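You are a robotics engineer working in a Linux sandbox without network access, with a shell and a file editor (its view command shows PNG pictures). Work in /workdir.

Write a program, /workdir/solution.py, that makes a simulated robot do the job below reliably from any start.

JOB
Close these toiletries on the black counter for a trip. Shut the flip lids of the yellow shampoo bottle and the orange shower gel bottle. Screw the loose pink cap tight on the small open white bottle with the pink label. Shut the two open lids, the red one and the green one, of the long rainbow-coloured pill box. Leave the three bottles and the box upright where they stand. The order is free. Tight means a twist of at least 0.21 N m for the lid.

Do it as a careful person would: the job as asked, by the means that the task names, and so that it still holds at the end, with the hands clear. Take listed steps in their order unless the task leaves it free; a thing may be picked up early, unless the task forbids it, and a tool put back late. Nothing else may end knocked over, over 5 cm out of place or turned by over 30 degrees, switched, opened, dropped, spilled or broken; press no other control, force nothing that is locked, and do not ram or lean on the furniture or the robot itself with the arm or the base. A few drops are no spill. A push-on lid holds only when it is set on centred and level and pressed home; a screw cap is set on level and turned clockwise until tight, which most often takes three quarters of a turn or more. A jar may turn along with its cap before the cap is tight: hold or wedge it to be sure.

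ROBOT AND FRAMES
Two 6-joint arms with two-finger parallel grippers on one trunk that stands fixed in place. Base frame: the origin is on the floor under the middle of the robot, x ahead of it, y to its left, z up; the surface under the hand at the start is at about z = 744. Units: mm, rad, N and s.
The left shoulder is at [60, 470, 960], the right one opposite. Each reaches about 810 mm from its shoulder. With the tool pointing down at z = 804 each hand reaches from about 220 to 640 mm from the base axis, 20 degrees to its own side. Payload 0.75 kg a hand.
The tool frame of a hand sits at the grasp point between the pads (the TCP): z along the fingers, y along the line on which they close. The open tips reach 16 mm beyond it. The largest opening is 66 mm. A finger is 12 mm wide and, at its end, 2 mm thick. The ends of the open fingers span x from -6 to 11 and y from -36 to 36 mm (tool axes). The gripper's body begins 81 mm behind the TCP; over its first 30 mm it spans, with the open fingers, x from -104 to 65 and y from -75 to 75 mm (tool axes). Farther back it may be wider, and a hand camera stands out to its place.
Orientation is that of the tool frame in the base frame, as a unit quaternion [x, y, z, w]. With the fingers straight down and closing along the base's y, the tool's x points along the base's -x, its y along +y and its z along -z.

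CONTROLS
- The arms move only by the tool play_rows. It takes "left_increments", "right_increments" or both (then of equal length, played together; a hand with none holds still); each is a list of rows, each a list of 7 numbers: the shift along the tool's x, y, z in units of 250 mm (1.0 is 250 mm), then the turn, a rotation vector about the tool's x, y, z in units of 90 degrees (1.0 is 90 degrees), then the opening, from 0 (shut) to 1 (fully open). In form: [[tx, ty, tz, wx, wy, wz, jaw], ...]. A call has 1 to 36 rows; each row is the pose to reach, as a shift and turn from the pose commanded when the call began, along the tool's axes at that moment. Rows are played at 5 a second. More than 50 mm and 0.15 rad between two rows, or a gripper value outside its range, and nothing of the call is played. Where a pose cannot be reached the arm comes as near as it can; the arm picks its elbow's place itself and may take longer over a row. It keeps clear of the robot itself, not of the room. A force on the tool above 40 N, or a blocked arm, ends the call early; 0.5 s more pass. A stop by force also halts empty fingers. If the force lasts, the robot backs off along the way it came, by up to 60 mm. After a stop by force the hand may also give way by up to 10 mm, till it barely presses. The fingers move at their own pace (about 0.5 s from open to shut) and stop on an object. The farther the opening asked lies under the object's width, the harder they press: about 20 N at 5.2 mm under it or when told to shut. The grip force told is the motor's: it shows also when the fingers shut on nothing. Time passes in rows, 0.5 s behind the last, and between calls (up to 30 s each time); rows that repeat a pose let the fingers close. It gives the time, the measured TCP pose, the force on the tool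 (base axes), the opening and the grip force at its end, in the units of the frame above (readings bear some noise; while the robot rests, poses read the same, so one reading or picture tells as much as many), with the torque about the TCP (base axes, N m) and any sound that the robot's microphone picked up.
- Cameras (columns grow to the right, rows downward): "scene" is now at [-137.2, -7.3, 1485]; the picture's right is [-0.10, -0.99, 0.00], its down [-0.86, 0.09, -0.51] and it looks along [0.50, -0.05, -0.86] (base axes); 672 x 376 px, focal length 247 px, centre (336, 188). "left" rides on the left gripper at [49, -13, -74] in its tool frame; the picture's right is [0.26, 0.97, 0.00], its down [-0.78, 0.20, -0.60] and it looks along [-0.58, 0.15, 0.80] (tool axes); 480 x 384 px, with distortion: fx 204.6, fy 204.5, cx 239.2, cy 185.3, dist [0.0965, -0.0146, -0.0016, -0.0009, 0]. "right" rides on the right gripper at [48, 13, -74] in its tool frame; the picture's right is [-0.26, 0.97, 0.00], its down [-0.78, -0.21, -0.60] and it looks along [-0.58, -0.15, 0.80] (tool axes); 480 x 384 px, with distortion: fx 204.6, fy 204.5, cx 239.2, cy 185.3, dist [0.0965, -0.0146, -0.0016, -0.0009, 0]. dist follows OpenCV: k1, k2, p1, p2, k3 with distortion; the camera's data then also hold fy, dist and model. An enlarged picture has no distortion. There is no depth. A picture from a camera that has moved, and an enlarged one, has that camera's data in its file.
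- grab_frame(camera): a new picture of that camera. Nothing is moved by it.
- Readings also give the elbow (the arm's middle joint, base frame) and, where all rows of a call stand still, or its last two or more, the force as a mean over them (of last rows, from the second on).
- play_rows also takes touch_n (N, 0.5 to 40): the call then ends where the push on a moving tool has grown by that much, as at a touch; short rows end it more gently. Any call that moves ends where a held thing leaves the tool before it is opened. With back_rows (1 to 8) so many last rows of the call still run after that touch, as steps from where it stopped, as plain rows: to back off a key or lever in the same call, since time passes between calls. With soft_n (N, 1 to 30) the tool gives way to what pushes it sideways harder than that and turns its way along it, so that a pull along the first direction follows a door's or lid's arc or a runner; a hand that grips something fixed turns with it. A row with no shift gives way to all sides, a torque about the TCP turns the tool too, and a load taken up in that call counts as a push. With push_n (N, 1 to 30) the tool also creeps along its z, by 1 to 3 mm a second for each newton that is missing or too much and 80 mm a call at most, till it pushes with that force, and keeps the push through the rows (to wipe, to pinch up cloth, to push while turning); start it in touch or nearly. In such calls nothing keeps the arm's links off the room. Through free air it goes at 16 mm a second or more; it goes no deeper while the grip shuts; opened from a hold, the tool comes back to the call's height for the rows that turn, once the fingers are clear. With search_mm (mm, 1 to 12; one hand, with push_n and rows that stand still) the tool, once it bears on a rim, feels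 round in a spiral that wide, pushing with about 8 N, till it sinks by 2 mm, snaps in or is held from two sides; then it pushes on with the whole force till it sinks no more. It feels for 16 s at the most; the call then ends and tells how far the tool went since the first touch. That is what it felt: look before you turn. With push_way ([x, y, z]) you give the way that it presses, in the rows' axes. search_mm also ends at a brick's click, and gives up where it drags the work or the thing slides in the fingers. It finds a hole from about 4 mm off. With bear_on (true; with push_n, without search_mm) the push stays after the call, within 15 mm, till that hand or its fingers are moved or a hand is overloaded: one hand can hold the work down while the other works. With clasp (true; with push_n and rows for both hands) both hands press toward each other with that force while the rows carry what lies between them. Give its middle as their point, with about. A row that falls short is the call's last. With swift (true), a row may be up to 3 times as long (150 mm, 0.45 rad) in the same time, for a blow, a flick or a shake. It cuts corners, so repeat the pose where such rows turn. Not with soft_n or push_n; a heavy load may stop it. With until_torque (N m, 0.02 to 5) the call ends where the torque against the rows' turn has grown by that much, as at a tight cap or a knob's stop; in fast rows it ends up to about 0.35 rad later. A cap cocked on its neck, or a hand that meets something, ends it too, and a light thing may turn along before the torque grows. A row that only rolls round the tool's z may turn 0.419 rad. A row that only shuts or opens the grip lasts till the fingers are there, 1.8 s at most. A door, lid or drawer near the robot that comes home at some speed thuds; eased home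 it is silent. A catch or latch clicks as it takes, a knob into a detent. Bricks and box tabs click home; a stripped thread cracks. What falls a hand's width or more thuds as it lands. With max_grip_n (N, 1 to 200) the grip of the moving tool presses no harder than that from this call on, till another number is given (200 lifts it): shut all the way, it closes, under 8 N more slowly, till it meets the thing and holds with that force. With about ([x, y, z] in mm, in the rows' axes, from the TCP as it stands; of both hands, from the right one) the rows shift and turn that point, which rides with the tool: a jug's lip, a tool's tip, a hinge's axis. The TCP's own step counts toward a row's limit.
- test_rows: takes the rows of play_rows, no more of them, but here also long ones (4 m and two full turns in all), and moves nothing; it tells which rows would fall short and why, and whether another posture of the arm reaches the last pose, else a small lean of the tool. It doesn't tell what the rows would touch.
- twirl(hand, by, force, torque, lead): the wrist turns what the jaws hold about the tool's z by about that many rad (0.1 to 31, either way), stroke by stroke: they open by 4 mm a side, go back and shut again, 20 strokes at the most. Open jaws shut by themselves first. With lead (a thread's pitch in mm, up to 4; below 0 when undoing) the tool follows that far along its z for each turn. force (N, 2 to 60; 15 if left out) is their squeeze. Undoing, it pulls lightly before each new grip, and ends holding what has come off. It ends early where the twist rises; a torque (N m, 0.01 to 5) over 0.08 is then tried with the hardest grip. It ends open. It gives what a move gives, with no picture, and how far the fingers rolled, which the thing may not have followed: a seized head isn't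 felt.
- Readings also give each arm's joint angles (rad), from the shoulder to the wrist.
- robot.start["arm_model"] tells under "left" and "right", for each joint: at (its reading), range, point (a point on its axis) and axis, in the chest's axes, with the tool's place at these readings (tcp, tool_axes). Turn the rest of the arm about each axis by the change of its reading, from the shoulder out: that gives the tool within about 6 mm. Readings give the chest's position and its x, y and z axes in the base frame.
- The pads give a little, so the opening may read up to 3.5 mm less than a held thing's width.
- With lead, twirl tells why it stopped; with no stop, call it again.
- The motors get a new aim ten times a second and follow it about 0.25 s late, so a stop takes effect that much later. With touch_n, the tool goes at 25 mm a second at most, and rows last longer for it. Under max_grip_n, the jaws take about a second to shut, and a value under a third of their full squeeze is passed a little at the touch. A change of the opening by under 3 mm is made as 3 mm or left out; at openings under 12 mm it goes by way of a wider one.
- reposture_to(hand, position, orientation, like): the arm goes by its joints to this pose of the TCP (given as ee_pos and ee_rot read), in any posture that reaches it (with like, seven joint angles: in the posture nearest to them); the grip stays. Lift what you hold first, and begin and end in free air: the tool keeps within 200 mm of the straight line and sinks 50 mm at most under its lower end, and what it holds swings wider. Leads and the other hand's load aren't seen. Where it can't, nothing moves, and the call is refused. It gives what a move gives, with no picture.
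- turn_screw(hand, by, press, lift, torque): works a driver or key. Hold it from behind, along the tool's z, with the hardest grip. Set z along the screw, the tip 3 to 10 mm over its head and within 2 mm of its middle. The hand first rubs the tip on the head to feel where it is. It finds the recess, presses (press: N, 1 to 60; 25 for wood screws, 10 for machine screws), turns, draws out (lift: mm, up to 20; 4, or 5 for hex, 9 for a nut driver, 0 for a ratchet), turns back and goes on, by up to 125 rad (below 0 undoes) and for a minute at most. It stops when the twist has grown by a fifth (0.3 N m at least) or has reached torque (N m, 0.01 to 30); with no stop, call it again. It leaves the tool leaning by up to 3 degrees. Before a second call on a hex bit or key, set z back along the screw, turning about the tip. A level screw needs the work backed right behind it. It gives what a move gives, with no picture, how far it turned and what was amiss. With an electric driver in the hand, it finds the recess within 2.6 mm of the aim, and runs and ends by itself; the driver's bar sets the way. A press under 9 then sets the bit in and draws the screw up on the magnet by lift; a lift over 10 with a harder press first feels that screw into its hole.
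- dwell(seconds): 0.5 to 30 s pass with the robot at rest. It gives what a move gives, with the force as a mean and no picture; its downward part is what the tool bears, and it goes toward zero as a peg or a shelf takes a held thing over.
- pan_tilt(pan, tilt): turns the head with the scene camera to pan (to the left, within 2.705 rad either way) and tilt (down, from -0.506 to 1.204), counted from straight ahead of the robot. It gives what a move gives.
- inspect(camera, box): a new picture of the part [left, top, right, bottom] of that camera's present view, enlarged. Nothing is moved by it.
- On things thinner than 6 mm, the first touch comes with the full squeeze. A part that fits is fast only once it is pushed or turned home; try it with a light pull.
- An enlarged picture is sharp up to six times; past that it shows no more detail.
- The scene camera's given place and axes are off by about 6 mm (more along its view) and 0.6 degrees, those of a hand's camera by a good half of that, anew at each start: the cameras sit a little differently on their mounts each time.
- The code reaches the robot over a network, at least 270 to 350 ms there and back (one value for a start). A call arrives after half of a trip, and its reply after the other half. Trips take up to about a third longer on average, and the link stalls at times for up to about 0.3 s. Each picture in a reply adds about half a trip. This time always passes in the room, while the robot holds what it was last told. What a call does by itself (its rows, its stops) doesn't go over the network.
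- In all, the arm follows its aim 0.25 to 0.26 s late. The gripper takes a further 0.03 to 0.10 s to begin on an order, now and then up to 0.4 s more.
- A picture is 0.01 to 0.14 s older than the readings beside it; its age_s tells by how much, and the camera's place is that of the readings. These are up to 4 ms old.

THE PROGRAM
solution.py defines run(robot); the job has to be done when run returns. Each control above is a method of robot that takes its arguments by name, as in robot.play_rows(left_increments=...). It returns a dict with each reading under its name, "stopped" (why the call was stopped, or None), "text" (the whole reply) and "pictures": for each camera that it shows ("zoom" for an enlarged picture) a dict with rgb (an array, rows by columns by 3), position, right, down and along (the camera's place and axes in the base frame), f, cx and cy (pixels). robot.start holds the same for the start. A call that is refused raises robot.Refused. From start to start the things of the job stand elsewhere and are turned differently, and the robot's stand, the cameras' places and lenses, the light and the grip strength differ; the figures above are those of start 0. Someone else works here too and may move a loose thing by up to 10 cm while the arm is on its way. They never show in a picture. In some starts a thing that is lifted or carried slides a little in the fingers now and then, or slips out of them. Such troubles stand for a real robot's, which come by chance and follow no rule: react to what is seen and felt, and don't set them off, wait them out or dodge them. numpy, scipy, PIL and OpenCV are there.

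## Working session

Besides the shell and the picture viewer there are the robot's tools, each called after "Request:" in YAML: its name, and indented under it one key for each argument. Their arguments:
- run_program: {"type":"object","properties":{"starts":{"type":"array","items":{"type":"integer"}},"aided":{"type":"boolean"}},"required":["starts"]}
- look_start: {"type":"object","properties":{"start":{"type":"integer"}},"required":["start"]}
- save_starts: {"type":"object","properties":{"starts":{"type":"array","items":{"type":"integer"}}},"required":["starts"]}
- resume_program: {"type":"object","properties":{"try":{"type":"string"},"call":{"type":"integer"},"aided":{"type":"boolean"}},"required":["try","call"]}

Start 0 reads:
clock: 0.0
left_ee_pos: [278.1, 82.6, 1078.5]
left_ee_rot: [0.0, 1.0, 0.005, -0.003]
left_force: [0.2, 0.0, 1.1]
left_moment: [0.06, 0.06, 0.01]
left_width: 66.0
left_grip_force: 0.0
left_joint angles: [1.058, 0.323, 0.0, 1.07, 0.0, 1.761, 1.056]
left_elbow: [133.9, 338.1, 1226.1]
right_ee_pos: [258.3, -131.2, 1109.9]
right_ee_rot: [-0.001, 1.0, -0.004, -0.003]
right_force: [-0.8, -0.6, 0.2]
right_moment: [0.0, -0.02, -0.01]
right_width: 66.0
right_grip_force: 0.0
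right_joint angles: [1.04, 0.141, 0.0, 1.225, 0.002, 1.787, 1.038]
right_elbow: [111.0, -382.8, 1249.1]
chest position: [0.2, 0.1, 960.0]
chest axes: [[1.0, 0.0, 0.0], [0.0, 1.0, 0.0], [0.0, 0.0, 1.0]]
head pan, tilt: [-0.105, 1.04]
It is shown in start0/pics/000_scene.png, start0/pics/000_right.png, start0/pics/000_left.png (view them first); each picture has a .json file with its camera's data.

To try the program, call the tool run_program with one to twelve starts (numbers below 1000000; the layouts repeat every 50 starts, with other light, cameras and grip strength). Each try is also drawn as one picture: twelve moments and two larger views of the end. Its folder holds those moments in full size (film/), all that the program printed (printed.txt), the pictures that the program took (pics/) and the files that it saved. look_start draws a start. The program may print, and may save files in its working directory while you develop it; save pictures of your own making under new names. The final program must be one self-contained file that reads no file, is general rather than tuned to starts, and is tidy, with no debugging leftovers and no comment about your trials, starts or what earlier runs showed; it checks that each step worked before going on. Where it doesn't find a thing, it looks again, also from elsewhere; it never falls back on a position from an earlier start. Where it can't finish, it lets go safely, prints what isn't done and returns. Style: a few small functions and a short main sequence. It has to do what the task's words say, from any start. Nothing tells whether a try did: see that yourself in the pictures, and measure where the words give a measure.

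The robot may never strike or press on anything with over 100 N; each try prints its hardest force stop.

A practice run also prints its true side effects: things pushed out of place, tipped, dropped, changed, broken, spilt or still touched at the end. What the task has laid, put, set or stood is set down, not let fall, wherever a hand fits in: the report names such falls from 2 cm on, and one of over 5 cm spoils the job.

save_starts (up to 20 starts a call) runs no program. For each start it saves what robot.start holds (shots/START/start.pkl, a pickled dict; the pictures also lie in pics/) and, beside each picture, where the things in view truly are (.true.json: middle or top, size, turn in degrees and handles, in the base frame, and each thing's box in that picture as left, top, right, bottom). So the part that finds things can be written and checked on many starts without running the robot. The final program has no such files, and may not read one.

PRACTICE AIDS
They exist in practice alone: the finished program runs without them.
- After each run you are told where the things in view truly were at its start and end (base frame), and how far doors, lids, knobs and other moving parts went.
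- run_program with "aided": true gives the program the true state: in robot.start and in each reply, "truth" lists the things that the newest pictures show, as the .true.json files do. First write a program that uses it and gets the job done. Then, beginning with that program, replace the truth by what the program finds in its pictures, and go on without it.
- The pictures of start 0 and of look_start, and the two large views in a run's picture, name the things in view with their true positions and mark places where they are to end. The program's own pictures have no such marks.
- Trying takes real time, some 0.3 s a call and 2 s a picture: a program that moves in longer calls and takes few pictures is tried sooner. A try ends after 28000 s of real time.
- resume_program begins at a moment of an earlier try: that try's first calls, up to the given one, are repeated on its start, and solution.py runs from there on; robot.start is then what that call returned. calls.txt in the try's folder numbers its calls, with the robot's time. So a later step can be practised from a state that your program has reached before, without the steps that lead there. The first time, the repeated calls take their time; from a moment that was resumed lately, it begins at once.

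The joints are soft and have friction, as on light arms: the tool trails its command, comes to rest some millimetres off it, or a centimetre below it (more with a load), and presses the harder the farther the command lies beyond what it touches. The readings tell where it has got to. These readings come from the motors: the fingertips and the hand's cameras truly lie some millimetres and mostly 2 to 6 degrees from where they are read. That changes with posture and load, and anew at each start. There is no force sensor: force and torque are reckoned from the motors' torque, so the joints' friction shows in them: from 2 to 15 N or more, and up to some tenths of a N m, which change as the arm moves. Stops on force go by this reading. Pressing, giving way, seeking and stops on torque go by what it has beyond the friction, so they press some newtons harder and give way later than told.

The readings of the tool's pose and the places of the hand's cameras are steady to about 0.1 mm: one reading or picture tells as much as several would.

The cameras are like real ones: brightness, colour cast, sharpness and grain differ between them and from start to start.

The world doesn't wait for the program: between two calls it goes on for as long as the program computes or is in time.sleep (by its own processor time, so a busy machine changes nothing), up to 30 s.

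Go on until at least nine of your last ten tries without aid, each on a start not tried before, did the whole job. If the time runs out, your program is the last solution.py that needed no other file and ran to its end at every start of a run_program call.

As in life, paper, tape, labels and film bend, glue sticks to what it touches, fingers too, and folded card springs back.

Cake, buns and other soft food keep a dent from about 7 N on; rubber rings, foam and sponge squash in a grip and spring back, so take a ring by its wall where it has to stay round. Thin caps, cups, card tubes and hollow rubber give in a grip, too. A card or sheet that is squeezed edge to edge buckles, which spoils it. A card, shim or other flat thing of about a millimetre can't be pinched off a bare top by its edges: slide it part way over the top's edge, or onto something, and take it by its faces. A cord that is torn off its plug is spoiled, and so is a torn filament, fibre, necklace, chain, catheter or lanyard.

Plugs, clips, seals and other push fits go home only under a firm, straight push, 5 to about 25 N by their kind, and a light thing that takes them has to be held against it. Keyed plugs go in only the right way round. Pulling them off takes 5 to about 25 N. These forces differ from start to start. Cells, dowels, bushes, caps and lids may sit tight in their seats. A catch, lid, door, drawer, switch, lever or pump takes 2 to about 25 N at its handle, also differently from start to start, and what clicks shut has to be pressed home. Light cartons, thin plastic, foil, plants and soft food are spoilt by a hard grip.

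```bash
cd /workdir; ls -laR . | head -50; cat start0/pics/*.json; nproc; free -g; python3 -c "import cv2, scipy, numpy; print(cv2.__version__, scipy.__version__, numpy.__version__)"; pip list 2>/dev/null
```

```text
.:
total 16
drwxr-xr-x  4 agent agent 4096 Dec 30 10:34 .
drwxr-xr-x 22 root  root  4096 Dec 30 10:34 ..
drwxr-xr-x  2 agent agent 4096 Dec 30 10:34 pics
drwxr-xr-x  3 agent agent 4096 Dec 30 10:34 start0

./pics:
total 8
drwxr-xr-x 2 agent agent 4096 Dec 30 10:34 .
drwxr-xr-x 4 agent agent 4096 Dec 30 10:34 ..

./start0:
total 12
drwxr-xr-x 3 agent agent 4096 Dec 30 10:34 .
drwxr-xr-x 4 agent agent 4096 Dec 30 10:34 ..
drwxr-xr-x 2 agent agent 4096 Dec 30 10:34 pics

./start0/pics:
total 904
drwxr-xr-x 2 agent agent   4096 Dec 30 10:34 .
drwxr-xr-x 3 agent agent   4096 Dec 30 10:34 ..
-rw-r--r-- 1 agent agent    273 Jan  1  1970 000_left.json
-rw-r--r-- 1 agent agent 262923 Jan  1  1970 000_left.png
-rw-r--r-- 1 agent agent    276 Jan  1  1970 000_right.json
-rw-r--r-- 1 agent agent 263047 Jan  1  1970 000_right.png
-rw-r--r-- 1 agent agent    197 Jan  1  1970 000_scene.json
-rw-r--r-- 1 agent agent 370233 Jan  1  1970 000_scene.png
{"position": [230.1, 68.5, 1152.2], "right": [-0.255, 0.9669, 0.0118], "down": [0.7787, 0.1982, 0.5952], "along": [0.5732, 0.161, -0.8034], "f": 204.6, "cx": 239.2, "cy": 185.3, "fy": 204.5, "dist": [0.0965, -0.0146, -0.0016, -0.0009, 0], "model": "radial", "age_s": 0.033}{"position": [210.4, -117.5, 1184.3], "right": [0.2547, 0.967, -0.011], "down": [0.7792, -0.1985, 0.5945], "along": [0.5727, -0.1599, -0.804], "f": 204.6, "cx": 239.2, "cy": 185.3, "fy": 204.5, "dist": [0.0965, -0.0146, -0.0016, -0.0009, 0], "model": "radial", "age_s": 0.044}{"position": [-137.2, -7.3, 1485.0], "right": [-0.1038, -0.9946, 0.0], "down": [-0.8576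, 0.0895, -0.5065], "along": [0.5038, -0.0526, -0.8622], "f": 247.4, "cx": 336.0, "cy": 188.0, "age_s": 0.038}2
               total        used        free      shared  buff/cache   available
Mem:               3           0           3           0           0           3
Swap:              0           0           0
4.12.0 1.16.1 2.3.5
```

View /workdir/start0/pics/000_scene.png

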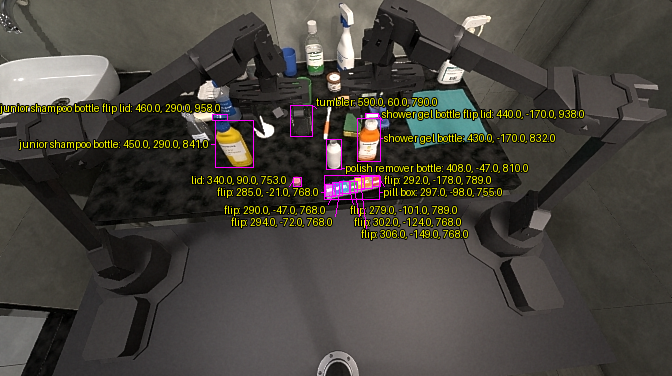

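View /workdir/start0/pics/000_left.png

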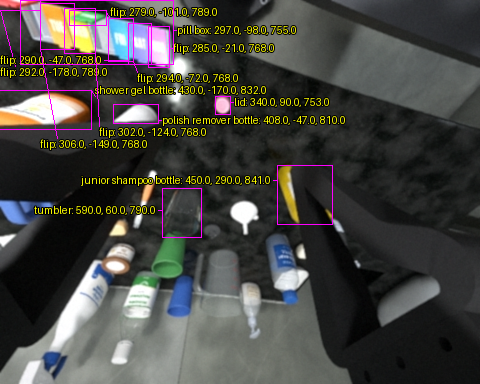

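View /workdir/start0/pics/000_right.png

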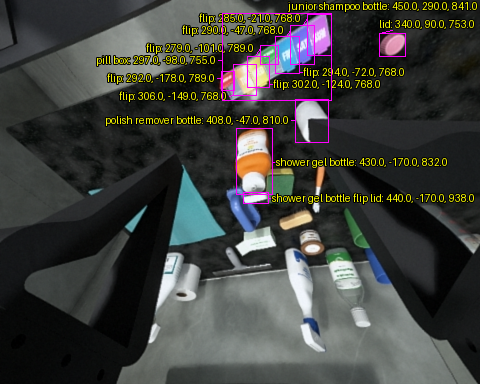

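Request:
save_starts:
  starts: [0,1,2,3,4,5,6,7,8,9,10,11,12,13,14,15,16,17,18,19]

```text
shots/0: start.pkl, pics/000_scene.true.json, pics/000_right.true.json, pics/000_left.true.json
shots/1: start.pkl, pics/000_scene.true.json, pics/000_right.true.json, pics/000_left.true.json
shots/2: start.pkl, pics/000_scene.true.json, pics/000_right.true.json, pics/000_left.true.json
shots/3: start.pkl, pics/000_scene.true.json, pics/000_right.true.json, pics/000_left.true.json
shots/4: start.pkl, pics/000_scene.true.json, pics/000_right.true.json, pics/000_left.true.json
shots/5: start.pkl, pics/000_scene.true.json, pics/000_right.true.json, pics/000_left.true.json
shots/6: start.pkl, pics/000_scene.true.json, pics/000_right.true.json, pics/000_left.true.json
shots/7: start.pkl, pics/000_scene.true.json, pics/000_right.true.json, pics/000_left.true.json
shots/8: start.pkl, pics/000_scene.true.json, pics/000_right.true.json, pics/000_left.true.json
shots/9: start.pkl, pics/000_scene.true.json, pics/000_right.true.json, pics/000_left.true.json
shots/10: start.pkl, pics/000_scene.true.json, pics/000_right.true.json, pics/000_left.true.json
shots/11: start.pkl, pics/000_scene.true.json, pics/000_right.true.json, pics/000_left.true.json
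shots/12: start.pkl, pics/000_scene.true.json, pics/000_right.true.json, pics/000_left.true.json
shots/13: start.pkl, pics/000_scene.true.json, pics/000_right.true.json, pics/000_left.true.json
shots/14: start.pkl, pics/000_scene.true.json, pics/000_right.true.json, pics/000_left.true.json
shots/15: start.pkl, pics/000_scene.true.json, pics/000_right.true.json, pics/000_left.true.json
shots/16: start.pkl, pics/000_scene.true.json, pics/000_right.true.json, pics/000_left.true.json
shots/17: start.pkl, pics/000_scene.true.json, pics/000_right.true.json, pics/000_left.true.json
shots/18: start.pkl, pics/000_scene.true.json, pics/000_right.true.json, pics/000_left.true.json
shots/19: start.pkl, pics/000_scene.true.json, pics/000_right.true.json, pics/000_left.true.json
```

Request:
look_start:
  start: 1

```text
clock: 0.0
left_ee_pos: [313.4, 165.8, 1109.5]
left_ee_rot: [0.001, 1.0, 0.004, -0.003]
left_force: [0.4, -0.2, 0.9]
left_moment: [-0.02, 0.04, -0.03]
left_width: 66.1
left_grip_force: 0.1
left_joint angles: [0.876, 0.152, 0.0, 1.213, 0.0, 1.787, 0.874]
left_elbow: [127.1, 389.9, 1248.0]
right_ee_pos: [270.3, -104.7, 1100.7]
right_ee_rot: [-0.001, 1.0, -0.004, -0.004]
right_force: [0.2, -0.6, 0.3]
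right_moment: [0.04, -0.04, -0.02]
right_width: 66.1
right_grip_force: 0.0
right_joint angles: [1.047, 0.246, 0.0, 1.11, 0.002, 1.798, 1.045]
right_elbow: [124.9, -356.9, 1236.2]
chest position: [-0.0, 0.0, 959.9]
chest axes: [[1.0, -0.0002, 0.0], [0.0002, 1.0, 0.0], [0.0, 0.0, 1.0]]
head pan, tilt: [0.244, 0.859]
pictures: runs/002_start1/pics/000_scene.png, runs/002_start1/pics/000_right.png, runs/002_start1/pics/000_left.png
```

```bash
cd /workdir; python3 -c "
import json
for c in ['scene','left']:
  d=json.load(open('shots/0/pics/000_%s.true.json'%c))
  if isinstance(d,dict):
    for k,v in d.items(): print(k, v if not isinstance(v,list) else '\n'.join(map(str,v)))
  else:
    for x in d: print(x)
"
python3 -c "
import pickle
d=pickle.load(open('shots/0/start.pkl','rb'))
for k,v in d.items():
  if k=='pictures':
    for c,p in v.items(): print(c,{a:(b if a!='rgb' else b.shape) for a,b in p.items()})
  else: print(k,repr(v))
"; ls shots/0/pics
```

```text
time_s 0.0
things {'name': 'junior shampoo bottle flip lid', 'centre': [460.0, 290.0, 958.0], 'handles': [[443.0, 290.0, 973.0]], 'moves': 'turns', 'axis': [0.0, 1.0, 0.0], 'pivot': [470.0, 290.0, 940.0], 'now': 50.0, 'shut_open': [0.0, 150.0], 'box': [212, 114, 227, 120]}
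{'name': 'shower gel bottle flip lid', 'centre': [440.0, -170.0, 938.0], 'handles': [[423.0, -170.0, 952.0]], 'moves': 'turns', 'axis': [0.0, 1.0, 0.0], 'pivot': [450.0, -170.0, 921.0], 'now': 50.0, 'shut_open': [0.0, 150.0], 'box': [365, 113, 378, 118]}
{'name': 'polish remover bottle', 'centre': [408.0, -47.0, 810.0], 'size': [48.0, 48.0, 133.0], 'yaw': 97.0, 'tilt': 0, 'foot_top_z': [744.0, 877.0], 'box': [326, 139, 341, 169]}
{'name': 'flip', 'centre': [292.0, -178.0, 789.0], 'handles': [[297.0, -177.0, 811.0]], 'moves': 'turns', 'axis': [0.16, -0.99, 0.0], 'pivot': [289.0, -178.0, 767.0], 'now': 80.0, 'shut_open': [0.0, 125.0], 'box': [372, 176, 380, 186]}
{'name': 'flip', 'centre': [279.0, -101.0, 789.0], 'handles': [[284.0, -100.0, 811.0]], 'moves': 'turns', 'axis': [0.16, -0.99, 0.0], 'pivot': [276.0, -101.0, 767.0], 'now': 80.0, 'shut_open': [0.0, 125.0], 'box': [350, 181, 357, 192]}
{'name': 'lid', 'centre': [340.0, 90.0, 753.0], 'size': [28.0, 28.0, 18.0], 'yaw': -90.0, 'tilt': 0, 'foot_top_z': [744.0, 762.0], 'box': [293, 177, 301, 186]}
{'name': 'flip', 'centre': [285.0, -21.0, 768.0], 'handles': [[307.0, -17.0, 767.0]], 'moves': 'turns', 'axis': [0.16, -0.99, 0.0], 'pivot': [264.0, -24.0, 767.0], 'now': -0.0, 'shut_open': [0.0, 125.0], 'box': [325, 184, 335, 196]}
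{'name': 'shower gel bottle', 'centre': [430.0, -170.0, 832.0], 'size': [68.0, 42.0, 175.0], 'yaw': -90.0, 'tilt': 0, 'foot_top_z': [744.0, 919.0], 'box': [357, 118, 380, 161]}
{'name': 'flip', 'centre': [290.0, -47.0, 768.0], 'handles': [[311.0, -43.0, 767.0]], 'moves': 'turns', 'axis': [0.16, -0.99, 0.0], 'pivot': [268.0, -50.0, 767.0], 'now': -0.0, 'shut_open': [0.0, 125.0], 'box': [332, 182, 342, 195]}
{'name': 'flip', 'centre': [302.0, -124.0, 768.0], 'handles': [[324.0, -120.0, 767.0]], 'moves': 'turns', 'axis': [0.16, -0.99, 0.0], 'pivot': [280.0, -127.0, 767.0], 'now': -0.0, 'shut_open': [0.0, 125.0], 'box': [354, 177, 364, 189]}
{'name': 'flip', 'centre': [306.0, -149.0, 768.0], 'handles': [[328.0, -146.0, 767.0]], 'moves': 'turns', 'axis': [0.16, -0.99, 0.0], 'pivot': [285.0, -153.0, 767.0], 'now': -0.0, 'shut_open': [0.0, 125.0], 'box': [361, 176, 372, 188]}
{'name': 'flip', 'centre': [294.0, -72.0, 768.0], 'handles': [[316.0, -69.0, 767.0]], 'moves': 'turns', 'axis': [0.16, -0.99, 0.0], 'pivot': [272.0, -76.0, 767.0], 'now': -0.0, 'shut_open': [0.0, 125.0], 'box': [339, 181, 349, 193]}
{'name': 'pill box', 'centre': [297.0, -98.0, 755.0], 'size': [184.0, 42.0, 22.0], 'yaw': 99.0, 'tilt': 0, 'foot_top_z': [744.0, 766.0], 'box': [324, 175, 379, 199]}
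{'name': 'junior shampoo bottle', 'centre': [450.0, 290.0, 841.0], 'size': [76.0, 44.0, 195.0], 'yaw': -90.0, 'tilt': 0, 'foot_top_z': [744.0, 939.0], 'box': [215, 120, 253, 167]}
{'name': 'tumbler', 'centre': [590.0, 60.0, 790.0], 'size': [80.0, 78.0, 92.0], 'yaw': -90.0, 'tilt': 0, 'foot_top_z': [744.0, 836.0], 'box': [290, 105, 312, 136]}
time_s 0.0
things {'name': 'junior shampoo bottle flip lid', 'centre': [460.0, 290.0, 958.0], 'handles': [[443.0, 290.0, 973.0]], 'moves': 'turns', 'axis': [0.0, 1.0, 0.0], 'pivot': [470.0, 290.0, 940.0], 'now': 50.0, 'shut_open': [0.0, 150.0]}
{'name': 'shower gel bottle flip lid', 'centre': [440.0, -170.0, 938.0], 'handles': [[423.0, -170.0, 952.0]], 'moves': 'turns', 'axis': [0.0, 1.0, 0.0], 'pivot': [450.0, -170.0, 921.0], 'now': 50.0, 'shut_open': [0.0, 150.0]}
{'name': 'polish remover bottle', 'centre': [408.0, -47.0, 810.0], 'size': [48.0, 48.0, 133.0], 'yaw': 97.0, 'tilt': 0, 'foot_top_z': [744.0, 877.0], 'box': [113, 104, 158, 123]}
{'name': 'flip', 'centre': [292.0, -178.0, 789.0], 'handles': [[297.0, -177.0, 811.0]], 'moves': 'turns', 'axis': [0.16, -0.99, 0.0], 'pivot': [289.0, -178.0, 767.0], 'now': 80.0, 'shut_open': [0.0, 125.0], 'box': [-10, -6, 40, 10]}
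{'name': 'flip', 'centre': [279.0, -101.0, 789.0], 'handles': [[284.0, -100.0, 811.0]], 'moves': 'turns', 'axis': [0.16, -0.99, 0.0], 'pivot': [276.0, -101.0, 767.0], 'now': 80.0, 'shut_open': [0.0, 125.0], 'box': [69, 10, 106, 25]}
{'name': 'lid', 'centre': [340.0, 90.0, 753.0], 'size': [28.0, 28.0, 18.0], 'yaw': -90.0, 'tilt': 0, 'foot_top_z': [744.0, 762.0], 'box': [215, 96, 230, 114]}
{'name': 'flip', 'centre': [285.0, -21.0, 768.0], 'handles': [[307.0, -17.0, 767.0]], 'moves': 'turns', 'axis': [0.16, -0.99, 0.0], 'pivot': [264.0, -24.0, 767.0], 'now': -0.0, 'shut_open': [0.0, 125.0], 'box': [148, 26, 169, 67]}
{'name': 'shower gel bottle', 'centre': [430.0, -170.0, 832.0], 'size': [68.0, 42.0, 175.0], 'yaw': -90.0, 'tilt': 0, 'foot_top_z': [744.0, 919.0], 'box': [-24, 90, 91, 129]}
{'name': 'flip', 'centre': [290.0, -47.0, 768.0], 'handles': [[311.0, -43.0, 767.0]], 'moves': 'turns', 'axis': [0.16, -0.99, 0.0], 'pivot': [268.0, -50.0, 767.0], 'now': -0.0, 'shut_open': [0.0, 125.0], 'box': [128, 23, 151, 64]}
{'name': 'flip', 'centre': [302.0, -124.0, 768.0], 'handles': [[324.0, -120.0, 767.0]], 'moves': 'turns', 'axis': [0.16, -0.99, 0.0], 'pivot': [280.0, -127.0, 767.0], 'now': -0.0, 'shut_open': [0.0, 125.0], 'box': [64, 8, 95, 53]}
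{'name': 'flip', 'centre': [306.0, -149.0, 768.0], 'handles': [[328.0, -146.0, 767.0]], 'moves': 'turns', 'axis': [0.16, -0.99, 0.0], 'pivot': [285.0, -153.0, 767.0], 'now': -0.0, 'shut_open': [0.0, 125.0], 'box': [40, 3, 74, 49]}
{'name': 'flip', 'centre': [294.0, -72.0, 768.0], 'handles': [[316.0, -69.0, 767.0]], 'moves': 'turns', 'axis': [0.16, -0.99, 0.0], 'pivot': [272.0, -76.0, 767.0], 'now': -0.0, 'shut_open': [0.0, 125.0], 'box': [108, 18, 133, 61]}
{'name': 'pill box', 'centre': [297.0, -98.0, 755.0], 'size': [184.0, 42.0, 22.0], 'yaw': 99.0, 'tilt': 0, 'foot_top_z': [744.0, 766.0], 'box': [20, 0, 173, 64]}
{'name': 'junior shampoo bottle', 'centre': [450.0, 290.0, 841.0], 'size': [76.0, 44.0, 195.0], 'yaw': -90.0, 'tilt': 0, 'foot_top_z': [744.0, 939.0], 'box': [277, 165, 332, 224]}
{'name': 'tumbler', 'centre': [590.0, 60.0, 790.0], 'size': [80.0, 78.0, 92.0], 'yaw': -90.0, 'tilt': 0, 'foot_top_z': [744.0, 836.0], 'box': [162, 188, 201, 237]}
stopped None
text 'clock: 0.0\nleft_ee_pos: [278.1, 82.6, 1078.5]\nleft_ee_rot: [0.0, 1.0, 0.005, -0.003]\nleft_force: [0.2, 0.0, 1.1]\nleft_moment: [0.06, 0.06, 0.01]\nleft_width: 66.0\nleft_grip_force: 0.0\nleft_joint angles: [1.058, 0.323, 0.0, 1.07, 0.0, 1.761, 1.056]\nleft_elbow: [133.9, 338.1, 1226.1]\nright_ee_pos: [258.3, -131.2, 1109.9]\nright_ee_rot: [-0.001, 1.0, -0.004, -0.003]\nright_force: [-0.8, -0.6, 0.2]\nright_moment: [0.0, -0.02, -0.01]\nright_width: 66.0\nright_grip_force: 0.0\nright_joint angles: [1.04, 0.141, 0.0, 1.225, 0.002, 1.787, 1.038]\nright_elbow: [111.0, -382.8, 1249.1]\nchest position: [0.2, 0.1, 960.0]\nchest axes: [[1.0, 0.0, 0.0], [0.0, 1.0, 0.0], [0.0, 0.0, 1.0]]\nhead pan, tilt: [-0.105, 1.04]'
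clock 0.0
left_ee_pos [278.1, 82.6, 1078.5]
left_ee_rot [0.0, 1.0, 0.005, -0.003]
left_force [0.2, 0.0, 1.1]
left_moment [0.06, 0.06, 0.01]
left_width 66.0
left_grip_force 0.0
left_joint angles [1.058, 0.323, 0.0, 1.07, 0.0, 1.761, 1.056]
left_elbow [133.9, 338.1, 1226.1]
right_ee_pos [258.3, -131.2, 1109.9]
right_ee_rot [-0.001, 1.0, -0.004, -0.003]
right_force [-0.8, -0.6, 0.2]
right_moment [0.0, -0.02, -0.01]
right_width 66.0
right_grip_force 0.0
right_joint angles [1.04, 0.141, 0.0, 1.225, 0.002, 1.787, 1.038]
right_elbow [111.0, -382.8, 1249.1]
chest position [0.2, 0.1, 960.0]
chest axes [[1.0, 0.0, 0.0], [0.0, 1.0, 0.0], [0.0, 0.0, 1.0]]
head pan, tilt [-0.105, 1.04]
scene {'position': array([-137.2,   -7.3, 1485. ]), 'right': array([-0.1038, -0.9946,  0.    ]), 'down': array([-0.8576,  0.0895, -0.5065]), 'along': array([ 0.5038, -0.0526, -0.8622]), 'f': 247.4, 'cx': 336.0, 'cy': 188.0, 'age_s': 0.038, 'rgb': (376, 672, 3)}
right {'position': array([ 210.4, -117.5, 1184.3]), 'right': array([ 0.2547,  0.967 , -0.011 ]), 'down': array([ 0.7792, -0.1985,  0.5945]), 'along': array([ 0.5727, -0.1599, -0.804 ]), 'f': 204.6, 'cx': 239.2, 'cy': 185.3, 'fy': 204.5, 'dist': array([ 0.0965, -0.0146, -0.0016, -0.0009,  0.    ]), 'model': 'radial', 'age_s': 0.044, 'rgb': (384, 480, 3)}
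left {'position': array([ 230.1,   68.5, 1152.2]), 'right': array([-0.255 ,  0.9669,  0.0118]), 'down': array([0.7787, 0.1982, 0.5952]), 'along': array([ 0.5732,  0.161 , -0.8034]), 'f': 204.6, 'cx': 239.2, 'cy': 185.3, 'fy': 204.5, 'dist': array([ 0.0965, -0.0146, -0.0016, -0.0009,  0.    ]), 'model': 'radial', 'age_s': 0.033, 'rgb': (384, 480, 3)}
arm_model {'left': {'at': [1.05802, 0.32341, 0.0, 1.07024, -0.00017, 1.76086, 1.05645], 'range': [[-3.05433, 3.05433], [-1.81514, 1.22173], [0.0, 0.0], [0.03491, 3.10669], [-3.05433, 3.05433], [-1.8326, 2.19911], [-3.05433, 3.05433]], 'point': [[60.0, 470.0, -48.0], [60.0, 470.0, 0.0], [60.0, 470.0, 0.0], [134.5, 337.7, 265.5], [231.1, 166.2, 300.8], [279.4, 80.4, 318.4], [278.7, 81.6, 213.7]], 'axis': [[0.0, 0.0, -1.0], [0.8714, 0.4906, 0.0], [0.0, 0.0, 0.0], [0.8714, 0.4906, 0.0], [-0.4829, 0.8577, -0.1763], [0.8714, 0.4907, 0.0003], [0.0061, -0.0113, 0.9999]], 'slides': [False, False, False, False, False, False, False], 'tcp': [278.2, 82.7, 118.7], 'tool_axes': [[-1.0, 0.0006, 0.0053], [0.0007, 0.9999, 0.0113], [-0.0053, 0.0113, -0.9999]]}, 'right': {'at': [1.04074, 0.14067, 0.0, 1.22557, 0.00087, 1.78687, 1.03865], 'range': [[-3.05433, 3.05433], [-1.81514, 1.22173], [0.0, 0.0], [0.03491, 3.10669], [-3.05433, 3.05433], [-1.8326, 2.19911], [-3.05433, 3.05433]], 'point': [[60.0, -470.0, -48.1], [60.0, -470.0, 0.0], [60.0, -470.0, 0.0], [111.1, -382.8, 288.7], [210.1, -213.9, 329.3], [259.6, -129.4, 349.6], [258.9, -130.4, 244.9]], 'axis': [[0.0, 0.0, 1.0], [-0.8628, 0.5055, 0.0], [0.0, 0.0, 0.0], [-0.8628, 0.5055, 0.0], [0.495, 0.8448, 0.2031], [-0.8629, 0.5054, 0.0009], [-0.0066, -0.0095, -0.9999]], 'slides': [False, False, False, False, False, False, False], 'tcp': [258.3, -131.3, 149.9], 'tool_axes': [[-1.0, -0.0015, 0.0059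], [-0.0015, 1.0, -0.0095], [-0.0058, -0.0095, -0.9999]]}}
000_left.json
000_left.png
000_left.true.json
000_right.json
000_right.png
000_right.true.json
000_scene.json
000_scene.png
000_scene.true.json
```

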